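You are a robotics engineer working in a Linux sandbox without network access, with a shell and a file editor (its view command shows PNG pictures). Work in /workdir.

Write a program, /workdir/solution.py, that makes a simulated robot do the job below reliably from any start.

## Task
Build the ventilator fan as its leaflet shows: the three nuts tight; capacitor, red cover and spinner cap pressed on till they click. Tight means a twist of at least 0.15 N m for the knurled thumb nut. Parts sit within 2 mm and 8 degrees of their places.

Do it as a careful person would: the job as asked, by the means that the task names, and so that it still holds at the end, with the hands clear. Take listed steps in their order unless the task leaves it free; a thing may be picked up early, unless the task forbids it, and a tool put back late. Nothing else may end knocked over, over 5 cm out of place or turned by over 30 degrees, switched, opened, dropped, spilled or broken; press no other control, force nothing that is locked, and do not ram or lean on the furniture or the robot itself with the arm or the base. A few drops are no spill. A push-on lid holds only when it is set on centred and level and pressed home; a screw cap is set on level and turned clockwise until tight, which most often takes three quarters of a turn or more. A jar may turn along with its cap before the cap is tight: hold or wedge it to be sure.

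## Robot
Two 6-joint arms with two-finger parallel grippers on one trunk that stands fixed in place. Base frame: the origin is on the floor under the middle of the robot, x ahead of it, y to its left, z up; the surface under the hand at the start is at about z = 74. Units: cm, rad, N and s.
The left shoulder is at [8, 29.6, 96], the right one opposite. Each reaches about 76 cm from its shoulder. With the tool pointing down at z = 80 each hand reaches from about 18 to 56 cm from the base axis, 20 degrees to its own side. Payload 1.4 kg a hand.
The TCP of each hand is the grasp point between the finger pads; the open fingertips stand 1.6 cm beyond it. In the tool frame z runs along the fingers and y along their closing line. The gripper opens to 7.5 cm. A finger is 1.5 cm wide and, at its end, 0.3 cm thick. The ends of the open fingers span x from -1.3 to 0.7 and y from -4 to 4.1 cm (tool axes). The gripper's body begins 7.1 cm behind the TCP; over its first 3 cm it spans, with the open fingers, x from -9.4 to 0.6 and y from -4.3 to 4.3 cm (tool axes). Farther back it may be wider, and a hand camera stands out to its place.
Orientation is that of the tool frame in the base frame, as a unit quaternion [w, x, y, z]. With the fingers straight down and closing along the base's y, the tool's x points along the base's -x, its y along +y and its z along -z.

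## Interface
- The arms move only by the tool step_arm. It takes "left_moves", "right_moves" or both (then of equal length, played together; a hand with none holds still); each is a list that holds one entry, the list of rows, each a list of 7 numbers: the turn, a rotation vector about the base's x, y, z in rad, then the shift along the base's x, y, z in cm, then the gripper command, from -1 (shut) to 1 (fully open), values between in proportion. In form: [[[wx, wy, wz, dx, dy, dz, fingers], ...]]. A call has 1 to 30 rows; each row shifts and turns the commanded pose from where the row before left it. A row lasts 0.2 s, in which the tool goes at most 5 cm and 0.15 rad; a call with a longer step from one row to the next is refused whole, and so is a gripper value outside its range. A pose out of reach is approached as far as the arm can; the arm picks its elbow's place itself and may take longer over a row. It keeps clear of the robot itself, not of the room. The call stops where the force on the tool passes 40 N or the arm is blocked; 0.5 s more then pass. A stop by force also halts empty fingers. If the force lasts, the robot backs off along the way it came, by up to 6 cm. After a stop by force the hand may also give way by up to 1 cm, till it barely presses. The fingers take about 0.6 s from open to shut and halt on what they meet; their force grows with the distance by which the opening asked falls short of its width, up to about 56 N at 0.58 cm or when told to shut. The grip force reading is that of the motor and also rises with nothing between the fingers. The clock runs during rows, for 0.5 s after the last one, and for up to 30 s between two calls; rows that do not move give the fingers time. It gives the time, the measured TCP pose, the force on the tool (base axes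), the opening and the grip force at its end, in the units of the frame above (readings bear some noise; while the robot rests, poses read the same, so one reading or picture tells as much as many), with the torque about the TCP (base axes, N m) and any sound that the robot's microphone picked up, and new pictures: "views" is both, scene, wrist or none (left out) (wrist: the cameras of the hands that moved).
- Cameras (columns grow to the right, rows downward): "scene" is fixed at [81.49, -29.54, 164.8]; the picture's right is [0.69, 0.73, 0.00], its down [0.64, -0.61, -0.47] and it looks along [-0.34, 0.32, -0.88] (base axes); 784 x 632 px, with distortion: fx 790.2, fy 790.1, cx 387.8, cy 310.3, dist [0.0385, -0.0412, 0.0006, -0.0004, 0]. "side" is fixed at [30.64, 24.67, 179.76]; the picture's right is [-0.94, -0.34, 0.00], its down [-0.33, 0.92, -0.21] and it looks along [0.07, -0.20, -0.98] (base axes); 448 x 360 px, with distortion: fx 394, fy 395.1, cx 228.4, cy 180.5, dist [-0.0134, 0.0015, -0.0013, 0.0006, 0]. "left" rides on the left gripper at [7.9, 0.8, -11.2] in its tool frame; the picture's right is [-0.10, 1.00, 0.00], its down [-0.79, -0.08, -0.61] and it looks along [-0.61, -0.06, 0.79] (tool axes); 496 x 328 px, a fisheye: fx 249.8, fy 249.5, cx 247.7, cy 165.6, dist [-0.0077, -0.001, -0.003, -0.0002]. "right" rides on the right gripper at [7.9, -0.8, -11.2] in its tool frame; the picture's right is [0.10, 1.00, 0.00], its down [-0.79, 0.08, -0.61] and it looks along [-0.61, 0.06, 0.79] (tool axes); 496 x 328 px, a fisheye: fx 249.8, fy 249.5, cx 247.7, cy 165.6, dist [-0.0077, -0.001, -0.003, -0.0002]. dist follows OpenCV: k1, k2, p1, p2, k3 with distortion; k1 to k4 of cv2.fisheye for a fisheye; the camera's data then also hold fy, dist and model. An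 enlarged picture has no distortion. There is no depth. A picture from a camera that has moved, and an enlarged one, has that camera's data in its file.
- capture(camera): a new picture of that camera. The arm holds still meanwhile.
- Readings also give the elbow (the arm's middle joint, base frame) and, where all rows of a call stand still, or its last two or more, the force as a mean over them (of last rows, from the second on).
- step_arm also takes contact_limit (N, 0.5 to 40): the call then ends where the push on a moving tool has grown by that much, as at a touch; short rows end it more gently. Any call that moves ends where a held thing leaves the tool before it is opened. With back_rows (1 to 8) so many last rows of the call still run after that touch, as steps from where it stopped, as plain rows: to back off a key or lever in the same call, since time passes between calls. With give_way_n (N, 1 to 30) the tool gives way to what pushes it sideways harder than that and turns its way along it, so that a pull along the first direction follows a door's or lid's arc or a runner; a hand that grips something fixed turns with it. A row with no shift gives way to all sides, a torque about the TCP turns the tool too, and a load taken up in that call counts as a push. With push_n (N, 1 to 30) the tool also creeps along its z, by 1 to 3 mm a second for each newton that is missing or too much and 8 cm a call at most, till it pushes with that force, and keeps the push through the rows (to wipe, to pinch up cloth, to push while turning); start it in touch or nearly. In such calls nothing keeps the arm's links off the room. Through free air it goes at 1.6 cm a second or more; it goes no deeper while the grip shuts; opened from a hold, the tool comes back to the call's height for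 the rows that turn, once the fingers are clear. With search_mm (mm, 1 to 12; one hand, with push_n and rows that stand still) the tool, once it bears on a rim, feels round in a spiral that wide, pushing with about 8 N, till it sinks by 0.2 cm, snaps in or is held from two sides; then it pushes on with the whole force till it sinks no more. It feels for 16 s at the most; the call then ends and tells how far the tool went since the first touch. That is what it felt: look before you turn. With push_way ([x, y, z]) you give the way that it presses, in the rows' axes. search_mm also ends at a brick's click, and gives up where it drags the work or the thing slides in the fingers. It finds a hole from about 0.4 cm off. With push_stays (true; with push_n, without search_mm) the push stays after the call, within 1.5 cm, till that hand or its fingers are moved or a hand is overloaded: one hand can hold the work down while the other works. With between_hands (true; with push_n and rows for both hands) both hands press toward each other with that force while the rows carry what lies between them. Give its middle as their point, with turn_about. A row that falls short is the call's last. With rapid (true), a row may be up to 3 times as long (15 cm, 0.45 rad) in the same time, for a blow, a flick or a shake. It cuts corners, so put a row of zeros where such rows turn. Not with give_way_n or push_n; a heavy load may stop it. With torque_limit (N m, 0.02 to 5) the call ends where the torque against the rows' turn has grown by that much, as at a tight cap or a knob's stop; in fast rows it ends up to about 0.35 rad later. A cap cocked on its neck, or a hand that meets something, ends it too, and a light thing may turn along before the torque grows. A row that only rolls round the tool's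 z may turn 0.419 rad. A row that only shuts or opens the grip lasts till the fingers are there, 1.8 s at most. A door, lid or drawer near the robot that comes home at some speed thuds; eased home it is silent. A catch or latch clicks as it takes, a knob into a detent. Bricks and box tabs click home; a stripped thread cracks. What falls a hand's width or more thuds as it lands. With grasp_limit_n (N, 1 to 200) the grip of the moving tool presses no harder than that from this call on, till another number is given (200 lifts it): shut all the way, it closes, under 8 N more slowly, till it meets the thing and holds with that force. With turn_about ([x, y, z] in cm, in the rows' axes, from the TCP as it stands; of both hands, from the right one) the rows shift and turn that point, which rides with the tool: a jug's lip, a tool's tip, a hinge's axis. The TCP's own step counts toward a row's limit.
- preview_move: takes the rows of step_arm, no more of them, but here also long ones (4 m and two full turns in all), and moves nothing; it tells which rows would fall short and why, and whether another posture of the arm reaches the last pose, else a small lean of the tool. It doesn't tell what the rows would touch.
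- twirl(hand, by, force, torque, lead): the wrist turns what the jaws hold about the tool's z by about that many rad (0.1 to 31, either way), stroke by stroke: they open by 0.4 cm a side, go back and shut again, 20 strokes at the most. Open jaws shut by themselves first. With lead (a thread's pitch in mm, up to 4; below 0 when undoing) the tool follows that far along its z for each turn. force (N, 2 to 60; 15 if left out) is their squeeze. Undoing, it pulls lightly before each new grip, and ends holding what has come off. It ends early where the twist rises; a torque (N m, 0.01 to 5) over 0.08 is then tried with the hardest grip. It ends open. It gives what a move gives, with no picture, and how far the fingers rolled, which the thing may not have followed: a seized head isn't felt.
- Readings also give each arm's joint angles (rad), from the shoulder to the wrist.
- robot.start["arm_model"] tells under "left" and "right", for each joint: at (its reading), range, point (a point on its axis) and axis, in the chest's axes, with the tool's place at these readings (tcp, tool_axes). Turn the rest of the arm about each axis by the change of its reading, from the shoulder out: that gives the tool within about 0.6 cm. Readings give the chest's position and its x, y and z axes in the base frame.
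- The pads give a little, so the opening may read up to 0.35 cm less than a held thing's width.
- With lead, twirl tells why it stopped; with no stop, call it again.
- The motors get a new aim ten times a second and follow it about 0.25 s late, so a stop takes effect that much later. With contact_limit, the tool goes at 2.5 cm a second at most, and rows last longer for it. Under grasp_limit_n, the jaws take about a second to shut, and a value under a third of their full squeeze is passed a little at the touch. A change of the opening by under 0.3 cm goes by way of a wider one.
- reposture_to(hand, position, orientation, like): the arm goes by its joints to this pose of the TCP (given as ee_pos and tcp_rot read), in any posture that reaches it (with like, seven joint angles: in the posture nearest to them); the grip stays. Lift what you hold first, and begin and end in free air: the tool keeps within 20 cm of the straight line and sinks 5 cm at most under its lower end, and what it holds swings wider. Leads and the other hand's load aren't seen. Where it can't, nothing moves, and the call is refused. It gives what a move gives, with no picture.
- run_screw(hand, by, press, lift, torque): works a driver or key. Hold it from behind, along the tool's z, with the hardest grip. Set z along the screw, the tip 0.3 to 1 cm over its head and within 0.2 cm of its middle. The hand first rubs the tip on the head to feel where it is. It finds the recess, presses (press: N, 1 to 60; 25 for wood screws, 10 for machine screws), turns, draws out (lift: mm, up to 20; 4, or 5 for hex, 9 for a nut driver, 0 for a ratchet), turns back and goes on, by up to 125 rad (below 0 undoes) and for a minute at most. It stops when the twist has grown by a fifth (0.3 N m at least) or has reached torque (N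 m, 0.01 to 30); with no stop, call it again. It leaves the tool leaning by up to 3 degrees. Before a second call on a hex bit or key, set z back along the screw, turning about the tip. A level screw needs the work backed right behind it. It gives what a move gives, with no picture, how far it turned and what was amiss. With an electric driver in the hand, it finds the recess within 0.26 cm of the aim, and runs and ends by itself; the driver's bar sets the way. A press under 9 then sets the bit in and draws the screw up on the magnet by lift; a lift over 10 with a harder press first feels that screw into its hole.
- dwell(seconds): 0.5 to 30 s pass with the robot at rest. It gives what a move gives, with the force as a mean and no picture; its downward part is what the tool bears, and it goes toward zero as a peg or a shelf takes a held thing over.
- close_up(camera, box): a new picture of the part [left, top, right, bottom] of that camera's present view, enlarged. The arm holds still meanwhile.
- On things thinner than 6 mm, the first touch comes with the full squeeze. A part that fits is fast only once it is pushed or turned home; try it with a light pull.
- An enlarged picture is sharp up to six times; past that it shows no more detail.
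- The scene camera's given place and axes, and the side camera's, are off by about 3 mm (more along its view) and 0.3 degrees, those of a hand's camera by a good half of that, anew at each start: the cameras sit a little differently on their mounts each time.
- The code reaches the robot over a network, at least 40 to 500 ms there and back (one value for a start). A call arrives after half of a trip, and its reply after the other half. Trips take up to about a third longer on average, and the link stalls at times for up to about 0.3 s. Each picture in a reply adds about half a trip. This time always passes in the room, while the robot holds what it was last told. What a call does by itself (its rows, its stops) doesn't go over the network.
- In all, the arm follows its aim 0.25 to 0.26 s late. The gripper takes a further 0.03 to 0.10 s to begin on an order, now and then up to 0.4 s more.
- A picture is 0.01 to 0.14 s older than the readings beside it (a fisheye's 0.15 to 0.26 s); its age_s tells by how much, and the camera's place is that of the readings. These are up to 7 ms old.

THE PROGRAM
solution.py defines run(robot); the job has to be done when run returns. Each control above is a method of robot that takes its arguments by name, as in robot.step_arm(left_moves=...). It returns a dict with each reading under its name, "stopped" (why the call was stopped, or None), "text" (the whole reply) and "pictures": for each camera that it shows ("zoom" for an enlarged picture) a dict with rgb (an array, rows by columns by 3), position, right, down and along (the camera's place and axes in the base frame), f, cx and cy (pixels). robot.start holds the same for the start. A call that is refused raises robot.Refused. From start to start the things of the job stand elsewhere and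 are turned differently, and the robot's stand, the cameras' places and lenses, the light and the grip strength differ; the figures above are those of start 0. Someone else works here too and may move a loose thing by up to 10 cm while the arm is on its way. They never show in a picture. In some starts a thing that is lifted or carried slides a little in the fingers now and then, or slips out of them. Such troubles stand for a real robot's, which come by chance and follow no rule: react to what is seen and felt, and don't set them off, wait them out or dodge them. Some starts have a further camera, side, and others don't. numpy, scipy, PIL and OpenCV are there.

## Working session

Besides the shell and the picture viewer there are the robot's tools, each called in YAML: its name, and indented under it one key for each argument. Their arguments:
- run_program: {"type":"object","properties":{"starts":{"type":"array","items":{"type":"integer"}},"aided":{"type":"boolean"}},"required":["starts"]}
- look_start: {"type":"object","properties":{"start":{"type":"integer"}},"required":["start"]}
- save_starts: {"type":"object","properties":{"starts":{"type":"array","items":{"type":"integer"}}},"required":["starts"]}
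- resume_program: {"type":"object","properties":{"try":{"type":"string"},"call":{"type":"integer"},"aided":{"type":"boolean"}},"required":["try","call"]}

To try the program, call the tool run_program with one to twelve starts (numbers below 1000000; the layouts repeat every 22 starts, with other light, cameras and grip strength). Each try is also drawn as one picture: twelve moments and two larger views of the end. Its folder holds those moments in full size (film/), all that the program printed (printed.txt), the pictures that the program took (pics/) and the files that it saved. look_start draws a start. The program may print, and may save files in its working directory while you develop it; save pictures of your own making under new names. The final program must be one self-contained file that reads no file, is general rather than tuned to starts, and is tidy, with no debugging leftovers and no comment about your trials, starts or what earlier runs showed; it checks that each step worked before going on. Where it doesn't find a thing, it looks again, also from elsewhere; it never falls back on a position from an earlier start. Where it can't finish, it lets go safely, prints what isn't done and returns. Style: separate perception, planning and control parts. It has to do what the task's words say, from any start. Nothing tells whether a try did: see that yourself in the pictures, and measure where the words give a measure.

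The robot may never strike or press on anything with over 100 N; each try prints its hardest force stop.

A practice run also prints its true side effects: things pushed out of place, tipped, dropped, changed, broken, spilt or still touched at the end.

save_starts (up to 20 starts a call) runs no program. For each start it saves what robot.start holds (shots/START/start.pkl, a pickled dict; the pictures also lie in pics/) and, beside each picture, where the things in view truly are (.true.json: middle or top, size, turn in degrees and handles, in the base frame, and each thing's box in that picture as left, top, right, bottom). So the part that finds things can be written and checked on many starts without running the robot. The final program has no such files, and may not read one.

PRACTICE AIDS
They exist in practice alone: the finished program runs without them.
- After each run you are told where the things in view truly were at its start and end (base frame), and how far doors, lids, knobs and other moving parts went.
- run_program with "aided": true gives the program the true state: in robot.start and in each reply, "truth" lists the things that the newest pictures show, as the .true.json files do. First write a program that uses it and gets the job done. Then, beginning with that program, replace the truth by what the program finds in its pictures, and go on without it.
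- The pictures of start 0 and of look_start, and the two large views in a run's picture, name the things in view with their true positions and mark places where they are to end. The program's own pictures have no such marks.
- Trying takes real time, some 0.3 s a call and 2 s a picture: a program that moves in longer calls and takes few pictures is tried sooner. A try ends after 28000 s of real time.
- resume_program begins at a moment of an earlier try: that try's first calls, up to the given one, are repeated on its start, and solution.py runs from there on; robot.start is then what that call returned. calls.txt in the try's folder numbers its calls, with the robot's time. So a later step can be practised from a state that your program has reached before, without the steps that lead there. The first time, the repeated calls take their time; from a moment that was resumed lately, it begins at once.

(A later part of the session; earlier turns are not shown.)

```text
    try: r=f(self,*a,**k)
           ~^^^^^^^^^^^^^
  File "solution.py", line 2226, in set_in
    self.pass_gate(gate, height)
    ~~~~~~~~~~~~~~^^^^^^^^^^^^^^
  File "solution.py", line 2502, in g
    try: r=f(self,*a,**k)
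           ~^^^^^^^^^^^^^
  File "solution.py", line 2210, in pass_gate
    if self.press_in() if self.step.clicks and gate == self.step.gates[-1] else self.lower(height):
       ~~~~~~~~~~~~~^^
  File "solution.py", line 2502, in g
    try: r=f(self,*a,**k)
           ~^^^^^^^^^^^^^
  File "solution.py", line 2197, in press_in
    self.arm.push(force, 2.4)
    ~~~~~~~~~~~~~^^^^^^^^^^^^
  File "solution.py", line 2539, in g
    n=_n[0];r=f(self,*a,**k);after(self,n,r,*a);return r
                             ~~~~~^^^^^^^^^^^^^
  File "solution.py", line 2543, in <lambda>
    _wrap(Arm,'push',lambda s,n,r,*a:say('  z %.2f'%s.tool[2,3],'F',s.arm.reading('ft_force')))
                                                                    ^^^^^
AttributeError: 'Arm' object has no attribute 'arm'. Did you mean: 'aim'?
```

```bash
cd /workdir && ls && wc -l src/* && cat dev/trace.py && cat build.sh
```

```text
__pycache__
build.sh
dev
pics
runs
shots
solution.py
src
src_v1
src_v2
start0
v
   113 src/a_geometry.py
   201 src/b_solids.py
    86 src/c_robot.py
   186 src/d_parts.py
   186 src/e_fitting.py
   139 src/f_calibration.py
   270 src/g_finding.py
   531 src/h_planning.py
   206 src/i_arm.py
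   562 src/j_job.py
  2480 total
# dev only: tracing and recording
import pickle,time,os,json
np.set_printoptions(precision=2,suppress=True,linewidth=220,legacy='1.25')
_log=open('trace.txt','w');_depth=[0];_link=[None];_fits=open('fits.pkl','wb');_n=[0]
def say(*a):
    t=_link[0].readings['t'] if _link[0] else 0
    print('%d %.0f'%(_n[0],t),' '*_depth[0]+' '.join(str(x) for x in a),file=_log,flush=True)
def _fmt(x):
    if isinstance(x,Thing): return '%s%s'%(x.kind.name.split()[-1],np.round(x.at[:3,3],1))+(' T%d'%np.degrees(x.tilt) if x.tilt>.1 else '')
    if isinstance(x,Arm): return x.side[0].upper()
    if isinstance(x,np.ndarray): return str(x[:3,3] if x.shape==(4,4) else x) if x.size<=16 else '..'
    if type(x).__name__=='Step': return 'step:'+x.kind.name
    if isinstance(x,(float,np.floating)): return '%.2f'%x
    if isinstance(x,tuple): return ' '.join(map(_fmt,x))
    if isinstance(x,(int,str,bool,np.bool_)) or x is None: return str(x)
    return ''
def traced(owner,name,enter=True):
    f=getattr(owner,name)
    def g(self,*a,**k):
        if enter: say(name,*map(_fmt,a))
        _depth[0]+=1
        try: r=f(self,*a,**k)
        except Setback as e:
            if not getattr(e,'said',0): say('SETBACK',e);e.said=1
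            raise
        finally: _depth[0]-=1
        if not enter: say(name,*map(_fmt,a),'->',_fmt(r))
        return r
    setattr(owner,name,g)
_call=Link.call;_rec=open('replies.pkl','wb')
def _recorded(self,control,**k):
    _link[0]=self;r=_call(self,control,**k);_n[0]+=1
    pickle.dump((control,k,{**r,'pictures':{c:{a:b for a,b in p.items() if a!='rgb'} for c,p in r.get('pictures',{}).items()}}),_rec);_rec.flush()
    extra=[l[:300] for l in r['text'].split('\n') if not l.startswith(('t:','left','right','chest','stops so far','stopped'))] if control not in('close_up','capture') else []
    if extra or r.get('stopped'): say('!!',control,r.get('stopped'),*extra)
    return r
Link.call=_recorded
_search=search_pose
def search_pose(view,body,spread,others=(),*a,**k):
    views=[view];f=_search(view,body,spread,others,*a,**k);d=offset_between(body.at,f.at)
    name=[v.name for v in globals().values() if isinstance(v,Kind) and v.solids is body.solids]
    say('fit',*name,'s%.2f sh%.2f'%(f.score,f.share),'d',d[:3],np.round(np.degrees(d[3:]),1),'chi%.0f'%(d@np.linalg.solve(spread,d)))
    nm=lambda o:o.kind.name if isinstance(o,Thing) else round(20*o.solids[1].corners[:,1].min())
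    pickle.dump(dict(n=_n[0],name=name,cam=views[0].at,f=views[0].f,c=views[0].centre,prior=body.at,spread=spread,at=f.at,score=f.score,others=[(nm(o),o.at) for o in others]),_fits);_fits.flush()
    return f
_fmt0=_fmt
def _fmt(x):
    if isinstance(x,Errand): return '%s %s %s cost %.1f'%(type(x).__name__,_fmt0(x.arm),_fmt0(x.thing),x.cost)+(' tilt%d w%.1f o%.1f'%(np.degrees(angle_between(x.grip.tool[:3,2],-EZ)),x.grip.width,x.grip.opening) if x.grip else '')
    if isinstance(x,list): return '['+','.join(map(_fmt,x))+']'
    if isinstance(x,Kind): return x.name
    return _fmt0(x)
for _m in 'calibrate take put_down let_go survey recover reconsider sweep hover fit site_frame find_frame'.split(): traced(Job,_m)
for _m in 'set_in pass_gate press_home screw_on'.split(): traced(Fitter,_m)
for _m in 'lower misfit press_in reach_nut secure'.split(): traced(Fitter,_m,False)
traced(Job,'search',False);traced(Arm,'push');traced(Arm,'wiggle')
def _wrap(owner,name,after):
    f=getattr(owner,name)
    def g(self,*a,**k):
        n=_n[0];r=f(self,*a,**k);after(self,n,r,*a);return r
    setattr(owner,name,g)
_wrap(Arm,'close_in',lambda s,n,r,goal,*a:say('close_in',_n[0]-n,offset_between(s.tool,goal)[:3],'%.1f'%np.degrees(norm(offset_between(s.tool,goal)[3:]))))
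_wrap(Fitter,'lower',lambda s,n,r,*a:say('  h %.2f'%s.height,'F',s.arm.reading('ft_force')))
_wrap(Arm,'push',lambda s,n,r,*a:say('  z %.2f'%s.tool[2,3],'F',s.arm.reading('ft_force')))
_wrap(Fitter,'turn_nut',lambda s,n,r,*a:say('turn',*map(_fmt,a),r,'turns %.2f w%.2f'%(s.turns,s.arm.opening),'T',s.arm.reading('wrist_torque'),'F',s.arm.reading('ft_force'),'e',(s.tool_at(s.nut_height)-s.arm.tool)[:3,3],'frame',s.room.frame.at[:2,3],'%.1f'%np.degrees(yaw_of(s.room.frame.at))))
_wrap(Job,'survey',lambda s,n,r:say('room',*[_fmt(t)+'?'*int(t.doubtful) for t in s.room.things if t.error>.5],'missing',_fmt(s.room.missing())))
_wrap(Job,'take',lambda s,n,r,e:say('held w%.2f'%e.arm.opening,offset_between(e.grip.hold,e.arm.hold)))
_wrap(Job,'fit',lambda s,n,r,step:(say('DONE',step.kind.name,'cpu %.0f'%time.process_time()),checkpoint(s,'s%d'%s.steps.index(step))))
def _plain(v): return v.name if isinstance(v,Kind) else None
def checkpoint(job,tag):
    class P(pickle.Pickler):
        def persistent_id(self,o):
            if o is job.link.robot: return ('robot',)
            if isinstance(o,type) and globals().get(o.__name__) is o: return ('class',o.__name__)
            if isinstance(o,Kind): return ('kind',o.name)
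            if isinstance(o,Setback): return ('none',)
            for k in _ALL:
                if o is k.solids: return ('solids',k.name)
    try:
        keep=job.link.readings;job.link.readings={k:v for k,v in keep.items() if k!='pictures'}
        with open('state_%s_%d.pkl'%(tag,_n[0]),'wb') as f: P(f).dump(job.__dict__)
    except Exception as e: say('no checkpoint',repr(e)[:100])
    job.link.readings=keep
_ALL=[v for v in list(globals().values()) if isinstance(v,Kind)]
def restore(path,robot):
    K={k.name:k for k in _ALL}
    class U(pickle.Unpickler):
        def persistent_load(self,p): return None if p[0]=='none' else robot if p[0]=='robot' else globals()[p[1]] if p[0]=='class' else K[p[1]] if p[0]=='kind' else K[p[1]].solids
    job=Job.__new__(Job);job.__dict__=U(open(path,'rb')).load();_link[0]=job.link
    return job
#!/bin/bash
# usage: build.sh [extra dev files...]
cd /workdir; cat src/*.py "$@" | python -c "import sys;print(sys.stdin.read().rstrip())" > solution.py; python -m py_compile solution.py && wc -l solution.py
```

```bash
cd /workdir && cat src/i_arm.py
```

```text
# ======================================================================================
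# Control: one arm
# ======================================================================================

STILL = [np.zeros(6)]
STIFFNESS = 5.5


class Setback(Exception):
    """A step did not go as planned; it may be tried again."""


class FrameLost(Setback):
    """The frame has to be found again."""


class Link:
    """The robot and its newest readings."""

    def __init__(self, robot):
        self.robot, self.readings, self.snaps = robot, dict(robot.start), 0

    def call(self, control, **arguments):
        try:
            reply = getattr(self.robot, control)(**arguments)
        except self.robot.Refused as refusal:
            raise Setback(f"the robot refused {control}: {refusal}") from refusal
        self.readings.update(reply)
        self.snaps += any(line.startswith("heard") and ("snap" in line or "click" in line)
                          for line in reply["text"].splitlines())
        return reply

    def close_up(self, camera, box):
        return self.call("close_up", camera=camera, box=[int(round(side)) for side in box])["pictures"]["zoom"]

    def scene(self):
        """A sharp view of the whole table, from nine enlarged pictures."""
        whole = self.call("capture", camera="scene")["pictures"]["scene"]
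        size = np.array(whole["rgb"].shape[1::-1])
        corners = pixel_grid([0, 0], 0.627 * size, 3)
        return View(stitched(whole, [self.close_up("scene", [*low, *(low + 0.372 * size)]) for low in corners]))


def box_round(pixels, size, margin, aspect=1.0):
    """A box inside a picture of that size, round some pixels, not enlarged more than is sharp."""
    low, high = np.clip([pixels.min(0) - margin, pixels.max(0) + margin], 0, size)
    width = np.clip(max((high - low) * [1, aspect]), size[0] / 6, min(size[0], size[1] * aspect))
    extent = np.array([width, width / aspect])
    corner = np.clip((low + high - extent) / 2, 0, size - extent)
    return [*corner, *(corner + extent)]


class Arm:
    """Moves one hand. Poses of the tool are true ones, as the calibration tells them.

    aim is where the readings are meant to be. What the joints' lag needs on top of that stays in the
    robot's command from move to move.
    """

    def __init__(self, link, side):
        self.link, self.side = link, side
        self.linkage = Linkage(side, link.readings["chest position"])
        self.optics = link.robot.start["pictures"][side]
        self.aim = self.linkage.tool(self.q)
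        self.calibration = Calibration(self.linkage, inverse(self.aim) @ camera_pose(self.optics))
        self.calibrated, self.asked = False, WIDEST
        self.load, self.hold, self.grip = None, None, None

    def reading(self, name):
        return self.link.readings[f"{self.side}_{name}"]

    @property
    def q(self):
        return np.delete(self.reading("joint angles"), 2)

    @property
    def tool(self):
        return self.calibration.tool(self.q)

    @property
    def opening(self):
        return self.reading("gripper_width")

    @property
    def load_pose(self):
        return self.tool @ inverse(self.hold)

    @property
    def lost_load(self):
        return self.load is not None and self.opening < max(0.12, 0.6 * self.grip.width - 0.1)

    def joints_for(self, tool):
        q = self.calibration.readings(tool, -0.1)
        if q is None:
            raise Setback(f"the {self.side} arm cannot reach that far")
        return q

    def send(self, rows, **options):
        """Plays rows of shifts and turns. It gives why the arm was stopped, if it was."""
        fingers = float(np.clip(2 * self.asked / WIDEST - 1, -1, 1))
        for first in range(0, len(rows), 30):
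            moves = [[*map(float, row[3:]), *map(float, row[:3]), fingers] for row in rows[first:first + 30]]
            stopped = self.link.call("step_arm", **{f"{self.side}_moves": [moves]}, **options)["stopped"]
            if stopped:
                self.aim = self.linkage.tool(self.q)
            if self.lost_load:
                raise Setback(f"the {self.load.kind.name} slipped out of the fingers")
            if stopped:
                return stopped
        return None

    def play(self, joints, wait=0, rest=0, **options):
        aims = [self.aim] + [self.linkage.tool(q) for q in joints]
        self.aim = aims[-1]
        return self.send(wait * STILL + [offset_between(a, b) for a, b in itertools.pairwise(aims)] + rest * STILL,
                         **options)

    def follow(self, path, speed=18.0):
        """Goes through some joint readings, starting and ending gently."""
        fine = np.vstack([strung(np.array(path), 0.02), path[-1]])
        tools = [self.linkage.tool(q) for q in fine]
        steps = np.array([offset_between(a, b) for a, b in itertools.pairwise(tools)])
        times = np.r_[0, np.cumsum(np.maximum(norm(steps[:, :3]) / speed, norm(steps[:, 3:]) / 0.65) + 1e-9)]
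        count = int(times[-1] / 0.2) + 3
        pace = np.minimum(np.minimum(np.arange(count), np.arange(count)[::-1]) * 0.4 + 0.25, 1)
        at_times = np.cumsum(pace) / pace.sum() * times[-1]
        self.aim = tools[0]
        joints = np.column_stack([np.interp(at_times, times, column) for column in fine.T])
        if stopped := self.play(joints, rest=1):
            raise Setback(f"the {self.side} arm was stopped on its way: {stopped}")

    def glide(self, goal, speed=5.0, spin=0.5, **options):
        """Goes straight to a pose. It gives why the arm was stopped, if it was."""
        start = self.calibration.tool(self.linkage.joints(self.aim))
        offset = offset_between(start, goal)
        count = int(max(norm(offset[:3]) / (0.2 * speed), norm(offset[3:]) / (0.2 * spin))) + 1
        return self.play([self.joints_for(nudged(start, offset * (k + 1) / count)) for k in range(count)], **options)

    def nudge(self, offset, rows=2):
        """Moves the command by a small offset from where the tool is, and leaves the aim as it was."""
        step = offset_between(self.linkage.tool(self.q), self.linkage.tool(self.joints_for(nudged(self.tool, offset))))
        rows = max(rows, int(max(norm(step[:3]), norm(step[3:]) / 0.1)) + 1)
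        return self.send([step / rows] * rows + STILL)

    def close_in(self, goal, way=-EZ, stride=0.5, careful=1.5):
        """Comes to a pose along a line in short strides, making up for the joints' lag at each.

        Going on in one direction keeps the joints' friction the same.
        """
        idle, before = 0, np.inf
        for count in range(9):
            error = offset_between(self.tool, goal)
            left = error[:3] @ way
            idle, before = idle + (left > before - 0.08), left
            if count and left < 0.1 or idle > 2:
                break
            advance = left - careful if left > careful + stride else left / max(np.ceil(left / stride - 0.2), 1)
            gain = 0.7 if count else 0.9
            if self.nudge(np.r_[gain * (error[:3] - left * way) + advance * way, gain * error[3:] * (count < 2)]):
                return
        self.aim = self.linkage.tool(self.joints_for(goal))

    def back_to(self, goal):
        """Draws the hand back to a pose, however far its command has run on into what it touched."""
        for _ in range(3):
            way = goal[:3, 3] - self.tool[:3, 3]
            self.aim = self.linkage.tool(self.q)
            self.glide(shifted(goal, 0.6 * unit(way)), rest=1)
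            if (goal[:3, 3] - self.tool[:3, 3]) @ unit(way) < 0.7:
                return

    def set_fingers(self, opening):
        self.asked = opening
        self.send(2 * STILL)

    def ease_off(self):
        self.send(10 * STILL, push_n=1, push_way=[0, 0, -1])
        self.aim[2, 3] = self.reading("ee_pos")[2] - np.clip(self.reading("mean force")[2] / STIFFNESS, 0, 1.5)

    def push(self, force, seconds):
        """Pushes straight down, then eases off to a light touch."""
        self.send(round(seconds / 0.2) * STILL, push_n=force, push_way=[0, 0, -1])
        self.ease_off()

    def wiggle(self, force):
        """Bears down for a moment while the aim circles, too little to slide but enough to free a jam."""
        depth = self.aim[2, 3] - self.reading("ee_pos")[2] + force / STIFFNESS
        angles = np.arange(15) * np.pi / 3
        swell = np.minimum(np.minimum(np.arange(15), np.arange(15)[::-1]) / 2, 1)
        path = np.stack([0.4 * np.cos(angles), 0.4 * np.sin(angles), -depth + 0 * angles], 1) * swell[:, None]
        self.send([np.r_[step, 0, 0, 0] for step in np.diff(path, axis=0)])

    def picture_of(self, points, margin=1.0):
        """A picture round some points, and the joint readings when it was taken."""
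        camera = self.tool @ self.calibration.lens()
        local = carry(inverse(camera), points)
        across = norm(local[:, :2])
        pixels = local[:, :2] * (np.arctan2(across, local[:, 2]) / across)[:, None] * self.optics["f"]
        pixels += [self.optics["cx"], self.optics["cy"]]
        size = np.array(self.optics["rgb"].shape[1::-1])
        margin *= self.optics["f"] / norm(local.mean(0))
        picture = self.link.close_up(self.side, box_round(pixels, size, margin))
        q = self.linkage.joints(camera_pose(picture) @ inverse(self.calibration.mount))
        return picture, self.q if q is None else q
```

```bash
cd /workdir && cat src/j_job.py
```

```text
# ======================================================================================
# Control: looking, taking and putting down
# ======================================================================================

PARKED = {"left": np.array([0.0, -0.45, 1.9, 1.5, 1.571, 0]), "right": np.array([0.6, -0.45, 1.9, 1.5, 1.571, 0])}
SEARCH_POINTS = [np.array([x, y, TABLE]) for x in (29, 48, 67) for y in (-36, -17, 2, 20, 37)]


class Bench:
    """Both arms at the table."""

    def __init__(self, robot):
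        self.link = Link(robot)
        self.arms = [Arm(self.link, side) for side in SIDES]
        self.room = Room()

    def park(self, *arms):
        for arm in arms:
            if np.abs(arm.q - PARKED[arm.side]).max() > 0.1:
                arm.follow(route(self.room, arm, PARKED[arm.side]))

    def travel(self, arm, tool):
        self.park(*(other for other in self.arms if other is not arm))
        arm.follow(route(self.room, arm, arm.joints_for(tool)))

    def calibrate(self, arm):
        """Before an arm's first work, its camera looks at the frame from several sides."""
        if arm.calibrated:
            return
        frame, seen = self.room.frame, 0
        for swerve, tilt, distance in ((0, 0.1, 32), (1.1, 0, 28), (-1.1, 0, 28), (0, 0.6, 30)):
            if (tool := viewpoint(self.room, arm, frame.at[:3, 3], distance, swerve, tilt)) is not None:
                self.travel(arm, tool)
                frame.error = 0.15
                seen += self.look_at(arm, frame, again=seen > 0)
        if seen < 2:
            raise FrameLost("the hand does not see the frame")
        arm.calibrated = True

    def in_view(self, arm, *besides):
        if arm.load:
            arm.load.at = arm.load_pose
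        return [thing for thing in self.room.without(*besides) if norm(thing.middle - arm.tool[:3, 3]) < 30]

    def look_at(self, arm, thing, least=0.22, again=False):
        """Corrects a thing's pose from a hand's picture. It tells whether the thing is there."""
        shot = arm.picture_of(thing.outline(), 0.8 + 2 * thing.error + (thing.rival is not None))
        return locate(arm.calibration, shot, thing, arm.opening, self.in_view(arm, thing), least, again)

    def look_at_frame(self, arm):
        for error in (self.room.frame.error, 1.0):
            self.room.frame.error = error
            if self.look_at(arm, self.room.frame):
                return
        raise FrameLost("the frame is not where it was")

    def sight(self, arm, thing, spread):
        shot = arm.picture_of(thing.outline(), 0.8)
        return sight(arm.calibration, shot, thing, spread, arm.opening, self.in_view(arm, thing))

    def look_at_load(self, arm):
        others = self.in_view(arm, arm.load)
        shot = arm.picture_of(arm.load.outline(), 0.8)
        hold = locate_held(arm.calibration, shot, arm.load, arm.hold, arm.opening, others)
        if hold is None:
            raise Setback(f"the {arm.load.kind.name} does not lie right in the fingers")
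        arm.hold = hold

    def survey(self):
        """Looks for missing things with the scene camera."""
        self.park(*self.arms)
        view = self.link.scene()
        for frame in self.room.of_kind(FRAME):
            if (seen := frame_in_scene(view, frame, 1.0)) is not None:
                view.at = shifted(view.at, (frame.at[:3, 3] - seen[:3, 3]) * [1, 1, 0])
        Finder(view, self.room).find_missing()

    def hover(self, point, distance, swerve=0.0):
        """Brings a hand to where its camera sees a point, and gives that arm."""
        arm = min(self.arms, key=lambda arm: norm(point - arm.linkage.base))
        if (tool := viewpoint(self.room, arm, point, distance, swerve, 0.25)) is not None:
            arm.asked = WIDEST
            self.travel(arm, tool)
        return arm

    def search(self, arm, point, radius, kinds):
        """Looks for missing things round a point with a hand's camera, and gives those that a closer look bears out."""
        picture, q = arm.picture_of(point + radius * np.array([EX, -EX, EY, -EY]), 0)
        tool, known = arm.calibration.tool(q), list(self.room.things)
        view = View(picture, tool @ arm.calibration.lens())
        Finder(view, self.room, gripper_body(tool, arm.opening)).find_missing(kinds)
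        for thing in self.room.without(*known):
            if not self.look_at(arm, thing, 0.3):
                self.room.things.remove(thing)
        return self.room.without(*known)

    def sweep(self, kinds):
        """Searches the whole table with the hands' cameras till nothing of these kinds is missing."""
        for point in sorted(SEARCH_POINTS, key=lambda point: norm(point - self.room.last_missed)):
            if set(kinds) & set(self.room.missing()):
                self.search(self.hover(point, 28), point, 12, kinds)

    def find(self, kind):
        count = len(self.room.of_kind(kind))
        self.survey()
        if len(self.room.of_kind(kind)) == count:
            self.sweep([kind])
        if len(self.room.of_kind(kind)) == count:
            self.room.ruled_out.clear()
            raise Setback(f"the {kind.name} is not to be found")

    def reconsider(self, thing):
        """Looks afresh, from near by, where a thing was thought to be. It may lie otherwise, or be gone."""
        thing.doubtful, thing.error = False, 0.6
        for swerve in (0.0, 0.9):
            arm = self.hover(thing.middle, 22, swerve)
            if thing.misses < 2 and self.look_at(arm, thing, 0.38):
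                return
            self.room.things.remove(thing)
            for found in self.search(arm, thing.middle, 6, [thing.kind]):
                found.doubtful, found.misses = False, min(thing.misses, 1)
                return
            self.room.things.append(thing)
            if thing.misses < 3 and self.look_at(arm, thing, 0.28):
                return
        self.room.things.remove(thing)
        self.room.ruled_out.append(thing)
        self.room.last_missed = thing.middle

    def aim_at(self, errand):
        """Brings the hand near a thing, and looks at it and its neighbours till the grip is certain."""
        arm, thing = errand.arm, errand.thing
        for _ in range(3):
            arm.asked, grip = errand.grip.opening, errand.grip
            back = way_out(self.room, grip.tool, thing) + (thing.rival is not None)
            self.travel(arm, backed_off(grip.tool, back))
            for other in self.room.without(thing):
                if other.error > 0.3 and other.kind is not LEAFLET:
                    if hand_clearance(self.room, grip.tool, grip.opening, [other])[0] < 1.0:
                        self.look_at(arm, other)
            if not self.look_at(arm, thing):
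                thing.doubtful = True
                raise Setback(f"the {thing.kind.name} is not where it was")
            if not errand.plan(arm.tool).grip:
                break
            if norm(offset_between(arm.tool, backed_off(errand.grip.tool, back)) * [1, 1, 1, 5, 5, 5]) < 2.5:
                return back
        raise Setback(f"no good grip on the {thing.kind.name}")

    def take(self, errand):
        """Grips a thing and lifts it."""
        arm, thing = errand.arm, errand.thing
        thing.misses += 1
        back, grip = self.aim_at(errand), errand.grip
        arm.asked, way = grip.opening, grip.tool[:3, 2]
        error = offset_between(arm.tool, grip.tool)
        if norm(np.cross(error[:3], way)) > 0.6 or norm(error[3:]) > 0.08:
            arm.glide(backed_off(grip.tool, back), rest=1)
        arm.close_in(grip.tool, way, careful=1.0)
        tool = arm.tool
        arm.set_fingers(0)
        if abs(arm.opening - grip.width + 0.1) > 0.35:
            arm.set_fingers(grip.opening)
            arm.back_to(backed_off(grip.tool, back))
            thing.error, thing.doubtful = 0.6, thing.misses > 1
            raise Setback(f"the fingers missed the {thing.kind.name}")
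        arm.load, arm.hold, arm.grip = thing, inverse(grip.start) @ tool, grip
        arm.hold[:3, 3] -= arm.hold[:3, 1] * (arm.hold[:3, 1] @ arm.hold[:3, 3] - grip.hold[:3, 1] @ grip.hold[:3, 3])
        arm.back_to(shifted(tool, way_up(self.room, thing) * EZ))
        self.look_at_load(arm)
        thing.misses = 0

    def let_go(self, arm):
        thing, tool = arm.load, arm.tool
        thing.at, arm.load = arm.load_pose, None
        arm.set_fingers(widest_opening(self.room, tool, arm.opening, self.room.without(thing)))
        self.withdraw(arm, tool, thing)

    def withdraw(self, arm, tool, thing):
        back = max(way_out(self.room, tool, other) for other in [thing, *self.room.around(thing)])
        arm.back_to(backed_off(tool, back))

    def put_down(self, arm, place):
        """Puts the held thing down at a place or, with none, where it was taken from."""
        thing, place = arm.load, arm.grip.start if place is None else place
        self.travel(arm, shifted(place @ arm.hold, 2 * EZ))
        with contextlib.suppress(Setback):
            self.look_at_load(arm)
        arm.close_in(shifted(place @ arm.hold, 0.4 * EZ), careful=0.5)
        arm.glide(shifted(place @ arm.hold, -0.3 * EZ), 2.0, rest=1)
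        self.let_go(arm)
        thing.at = place
        fall = thing.outline()[:, 2].min() - self.room.cleared_of(thing).support(thing.middle)
        thing.at, thing.error = shifted(place, -fall * EZ), 0.3
        thing.doubtful = not self.look_at(arm, thing)

    def shift(self, errand):
        self.take(errand)
        self.put_down(errand.arm, errand.destination())


# ======================================================================================
# Control: fitting a part
# ======================================================================================

PECKS = [(0, 0), (0, 0), (0.18, 0), (-0.18, 0), (0, 0.16), (0, -0.16), (0.34, 0), (-0.34, 0),
         (0.2, 0.18), (-0.2, -0.18), (0.2, -0.18), (-0.2, 0.18)]
THREAD_START, PITCH, TIGHT = 0.5, 0.08, 0.24


class Fitter:
    """One arm puts one part into its place on the frame."""

    def __init__(self, bench, arm, step, thing):
        self.bench, self.room, self.arm, self.step, self.thing = bench, bench.room, arm, step, thing
        self.place, self.aside, self.snaps = step.place, np.zeros(3), bench.link.snaps
        self.arrived, self.entered, self.turns = False, False, 0.0

    @property
    def clicked(self):
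        return self.bench.link.snaps > self.snaps

    @property
    def height(self):
        """How far the held part is over its seat."""
        return self.arm.load_pose[2, 3] - (self.room.frame.at @ self.place)[2, 3]

    @property
    def rotor(self):
        return self.room.of_kind(ROTOR)[0]

    def seat(self, height=0.0):
        """The part's pose so far over its place; near the shaft's tip it follows the shaft's lean."""
        frame = self.room.frame.at
        at = shifted(frame @ self.place, height * EZ)
        if self.step.on_shaft:
            tip = carry(self.rotor.at, ROTOR.height * EZ)
            at = shifted(at, (tip - frame[:3, 3]) * [1, 1, 0] * np.clip((at[2, 3] - tip[2]) / 3 + 1.3, 0, 1))
        return at

    def tool_at(self, height):
        return shifted(self.seat(height), self.aside) @ self.arm.hold

    def look_at_shaft(self):
        """Finds how the rotor leans in its bearing."""
        self.rotor.at = self.room.frame.at @ pose(None, ROTOR_FOOT * EZ)
        play = 0.008 if any(part.kind is SHIELD for part in self.room.frame.fitted) else 0.025
        fit = self.bench.sight(self.arm, self.rotor, spread_of([0.03, 0.03, 0.04], play, pivot=0.7 * EZ))
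        if fit.score > 0.15:
            self.rotor.at = fit.at

    def take_aim(self, gate):
        self.bench.look_at_load(self.arm)
        self.bench.look_at_frame(self.arm)
        if self.step.on_shaft and gate == self.step.gates[0]:
            self.look_at_shaft()

    def lower(self, height):
        """Lowers the held part to a height over its seat, a little at a time. It tells whether it got there."""
        level, stride = self.height, 1.0
        while level > height:
            level, stride = max(level - stride, height), 2.0
            self.arm.glide(self.tool_at(level - 0.3), 3.0, rest=1)
            for force in (6, 9, None):
                if self.height < level + 0.22:
                    break
                if force is None:
                    return False
                self.arm.wiggle(force)
        return True

    def press_in(self):
        """Presses the held part in from its last gate. It tells whether it went in."""
        gate = self.step.gates[-1]
        self.lower(max(gate - 0.45, 0))
        for force in (14, 22, 30):
            if self.clicked or self.height > gate - 0.15 and force > 14:
                break
            self.arm.push(force, 2.4)
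        return self.clicked or self.height < 0.1

    def pass_gate(self, gate, height):
        """Lowers the held part past a gate; where it lands on a rim, it tries again a little aside."""
        middle, across = self.aside, unit(self.tool_at(0)[:3, 1] * [1, 1, 0])
        for peck, (along, aside) in enumerate(PECKS):
            self.aside = middle + along * np.cross(across, EZ) + aside * across
            if peck:
                self.arm.back_to(self.tool_at(gate + 1.6))
            if peck or gate == self.step.gates[0]:
                self.take_aim(gate)
            self.arm.close_in(self.tool_at(gate + 0.3))
            if self.press_in() if self.step.clicks and gate == self.step.gates[-1] else self.lower(height):
                return
        raise Setback(f"the {self.step.kind.name} does not go in")

    def set_in(self, errand):
        """Brings the held part to its place, as far down as the fingers can take it."""
        release = errand.destination()
        if release is None:
            raise Setback(f"no way to set the {self.step.kind.name} in")
        self.place = inverse(self.room.frame.at) @ release
        short = THREAD_START - 0.05 if self.step.kind is NUT else self.place[2, 3] - self.step.place[2, 3]
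        self.place[:3, 3] = self.step.place[:3, 3]
        gates = self.step.gates
        self.bench.travel(self.arm, self.tool_at(gates[0] + 2.2))
        self.arrived = True
        for gate, height in zip(gates, [gate + 0.7 for gate in gates[1:]] + [short]):
            self.pass_gate(gate, height)
        self.aside, self.entered = np.zeros(3), True

    def misfit(self):
        """How far over its seat the part is seen, and its tilt; None if it is not seen there."""
        thing = self.thing
        self.bench.look_at_frame(self.arm)
        thing.at = self.seat()
        spread = spread_of([0.08, 0.08, 0.4], [0.06, 0.06, 0.03], pivot=thing.kind.middle)
        fit = self.bench.sight(self.arm, thing, spread)
        seen = Thing(thing.kind, fit.at)
        return (seen.middle[2] - thing.middle[2], seen.tilt) if fit.score > 0.17 else None

    def press_home(self, height, force):
        """Presses on the part's top with the fingertips."""
        arm, hold = self.arm, pose(DOWN, EZ * (self.thing.kind.height + FINGERTIP))
        places = [(0.0, at) for at in turns_of(self.seat(), 0)]
        place, _ = best_release(self.room, arm, hold, self.step.rim - 0.6, places, 4, self.room.without(self.thing))
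        if place is None:
            raise Setback(f"no room to press the {self.step.kind.name} home")
        above = shifted(place @ hold, EZ * max(height + 2, self.step.gates[0] - self.thing.kind.height + 1.5))
        arm.asked = self.step.rim
        self.bench.travel(arm, above)
        arm.close_in(shifted(place @ hold, EZ * (height + 0.2)))
        arm.push(force, 3.0)
        arm.back_to(above)

    def secure(self):
        """Presses the part home till it sits. It tells whether the part is seen in its place at all."""
        forces = (20, 28, 35) if self.step.clicks else (6, 12, 20)
        for presses in range(len(forces) + 1):
            if (seen := self.misfit()) is None:
                return False
            height, tilt = seen
            sits = height < 0.17 + 0.06 * presses and tilt < 0.1 + 0.02 * presses
            if self.clicked or sits and (not self.step.clicks or presses == len(forces)):
                return True
            if presses < len(forces):
                self.press_home(max(height, 0), forces[presses])
        raise Setback(f"the {self.step.kind.name} does not sit right")

    @property
    def nut_height(self):
        return max(THREAD_START - PITCH * self.turns, 0)

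    def regrip_nut(self, look):
        """Opens the fingers, turns the hand back and centres it on the nut again."""
        arm = self.arm
        arm.asked = 3.4
        arm.glide(self.tool_at(self.nut_height + 0.1), spin=1.6, wait=1, rest=1, rapid=True)
        if look:
            self.bench.look_at_frame(arm)
        for _ in range(3):
            error = offset_between(arm.tool, self.tool_at(self.nut_height))
            if norm(error[:2]) < 0.18 and abs(error[2]) < 0.18:
                break
            arm.nudge(0.8 * error, 1)

    def turn_nut(self, angle, pressing):
        """Grips the nut and turns it clockwise. It tells whether the twist stopped that."""
        arm, start = self.arm, self.arm.tool
        sinking = PITCH * angle / (2 * np.pi) + 0.4 * (self.turns < 1)
        end = turned(self.tool_at(self.nut_height - sinking), -angle * EZ, self.seat()[:3, 3])
        arm.asked = 0
        if pressing:
            stopped = arm.glide(end, spin=0.6, wait=1, rest=1, torque_limit=TIGHT, push_n=6, push_way=[0, 0, -1])
            arm.ease_off()
        else:
            stopped = arm.glide(end, spin=1.4, wait=1, rest=1, torque_limit=TIGHT, rapid=True)
        self.turns += (wrap(yaw_of(start @ inverse(arm.tool)) - 2) + 2) / (2 * np.pi)
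        return bool(stopped)

    def reach_nut(self):
        """Brings the hand that can make the longer strokes to the nut. It gives the angle of a stroke."""
        hold, things = pose(DOWN, (FINGERTIP + 0.5) * EZ), self.room.without(self.thing)
        strokes = {arm: nut_stroke(self.room, arm, self.step, hold, things) for arm in self.bench.arms}
        arm = self.arm = max(strokes, key=lambda arm: strokes[arm][1] + 0.4 * (arm is self.arm))
        start, angle = strokes[arm]
        if start is None:
            raise Setback("no room to turn the nut")
        self.place, arm.hold, arm.asked = inverse(self.room.frame.at) @ start, hold, 3.4
        self.bench.travel(arm, self.tool_at(3))
        self.bench.look_at_frame(arm)
        arm.close_in(self.tool_at(self.nut_height))
        return angle

    def screw_on(self):
        """Turns the nut down its stud stroke by stroke till it is tight. It tells whether the nut is there at all."""
        angle, stalls = self.reach_nut(), 0
        for stroke in range(90):
            self.thing.at, turns = self.seat(self.nut_height), self.turns
            pressing = self.nut_height < 0.06 or stalls > 0
            if stroke:
                self.regrip_nut(stroke % 3 == 1 or pressing)
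            stalls = stalls + 1 if self.turn_nut(min(angle, 2.0) if pressing else angle, pressing) else 0
            there = abs(self.arm.opening - 2.1) < 0.25
            if not there or stalls >= 2 and self.turns - turns < 0.13 or self.turns > 11:
                break
        tool = self.arm.tool
        self.arm.set_fingers(3.4)
        self.bench.withdraw(self.arm, tool, self.thing)
        if there and stalls < 2:
            raise Setback("the nut does not get tight")
        return there

    def finish(self):
        """Makes the part fast and leaves it. It tells whether the part is seen or felt in its place."""
        if self.arm.load:
            self.bench.let_go(self.arm)
        elif self.step.kind is not NUT:
            self.bench.travel(self.arm, self.tool_at(self.step.gates[0] + 3))
        return self.screw_on() if self.step.kind is NUT else self.secure()


# ======================================================================================
# Control: the job
# ======================================================================================

class Job(Bench):
    def __init__(self, robot):
        super().__init__(robot)
        self.steps, self.setback = leaflet(), None

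    def prepare(self):
        """Finds all things."""
        if {FRAME, BOARD} & set(self.room.missing()):
            self.survey()
        if {FRAME, BOARD} & set(self.room.missing()):
            raise Setback("the frame or the board is not to be seen")
        for arm in self.arms:
            self.calibrate(arm)
        self.clear_doubts()
        self.sweep(KIT)
        self.clear_doubts()

    def clear_doubts(self, kind=None):
        for thing in self.room.loose(kind):
            if thing.doubtful:
                self.reconsider(thing)

    def site_frame(self):
        """Stands the frame where both arms work well, after clearing that place."""
        if (site := choose_site(self.room, self.arms)) is None or site is self.room.frame.at:
            return
        self.clear_doubts()
        for thing in in_the_way(self.room, site):
            if not (errand := removal(self.room, self.arms, thing, [Thing(FRAME, site)])):
                raise Setback(f"no way to move the {thing.kind.name} aside")
            self.shift(errand)
        if not (errand := first_feasible([Siting(self.room, arm, site) for arm in self.arms])):
            raise Setback("no way to move the frame")
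        self.shift(errand)

    def fetch(self, step):
        """Gets a part into a hand in a way that suits its place, and gives that errand."""
        for _ in range(6):
            self.clear_doubts(step.kind)
            errand = next_errand(self.room, self.arms, step) if self.room.loose(step.kind) else None
            if isinstance(errand, Fitting):
                self.take(errand)
                return errand
            if errand:
                self.shift(errand)
            elif step.kind in self.room.missing():
                self.find(step.kind)
            else:
                for thing in self.room.loose(step.kind):
                    thing.doubtful = True
                raise Setback(f"no way to take the {step.kind.name}")
        raise Setback(f"the {step.kind.name} does not come to lie well")

    def bring(self, step):
        """Fetches a part and sets it in. One that slips out right over its place may have fallen into it."""
        errand = self.fetch(step)
        arm, fitter = errand.arm, Fitter(self, errand.arm, step, errand.thing)
        try:
            fitter.set_in(errand)
        except Setback:
            if not (arm.lost_load and fitter.arrived):
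                raise
            arm.load, arm.asked, fitter.aside = None, arm.grip.opening, np.zeros(3)
            arm.back_to(fitter.tool_at(step.gates[0] + 3))
        self.room.frame.fitted.append(errand.thing)
        step.fitter = fitter

    def fit(self, step):
        if not step.fitter:
            self.bring(step)
        if not step.fitter.finish():
            thing = step.fitter.thing
            self.room.things.remove(thing)
            count = len(self.room.of_kind(step.kind))
            self.survey()
            if len(self.room.of_kind(step.kind)) > count or step.kind is NUT or not step.fitter.entered:
                self.room.frame.fitted.remove(thing)
                step.fitter = None
                raise Setback(f"the {step.kind.name} is not in its place")
            self.room.things.append(thing)
        step.done = True

    def find_frame(self, lost):
        frames = self.room.of_kind(FRAME)
        if frames and frames[0].fitted:
            if lost:
                self.park(*self.arms)
                if (at := frame_in_scene(self.link.scene(), frames[0], 5)) is not None:
                    frames[0].move_to(at)
                    frames[0].error = 0.8
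        elif not frames or lost or frames[0].doubtful and frames[0].misses:
            self.room.things = self.room.without(*frames)
            self.survey()
            if FRAME in self.room.missing():
                raise Setback("the frame is not to be seen")

    def recover(self, setback):
        """Gets the hands clear and empty again, and makes sure of the frame."""
        for arm in self.arms:
            if arm.lost_load:
                self.room.things.remove(arm.load)
                self.room.last_missed, arm.load = arm.tool[:3, 3], None
            if arm.tool[2, 3] < TABLE + 15 and (q := raised(arm, arm.tool, TABLE + 16)) is not None:
                arm.back_to(arm.calibration.tool(q))
            if arm.load and arm.load.kind in (FRAME, ROTOR):
                self.put_down(arm, None)
            elif arm.load:
                self.put_down(arm, Errand(self.room, arm, arm.load).destination())
        self.find_frame(isinstance(setback, FrameLost))

    def attempt(self, work, *arguments, tries=6):
        """Does a piece of work, and after a setback does it again. It tells whether it got done."""
        for _ in range(tries):
            try:
                if self.setback:
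                    self.recover(self.setback)
                self.setback = None
                work(*arguments)
                return True
            except Setback as setback:
                print(f"Setback: {setback}.")
                self.setback = setback
        return False

    def build(self):
        if self.attempt(self.prepare):
            self.attempt(self.site_frame)
            for step in self.steps:
                if not self.attempt(self.fit, step, tries=8):
                    break
        self.attempt(self.park, *self.arms)
        return [step.kind.name for step in self.steps if not step.done]


def run(robot):
    undone = Job(robot).build()
    print("Not done: " + ", ".join(undone) + "." if undone else "The fan is built.")
```

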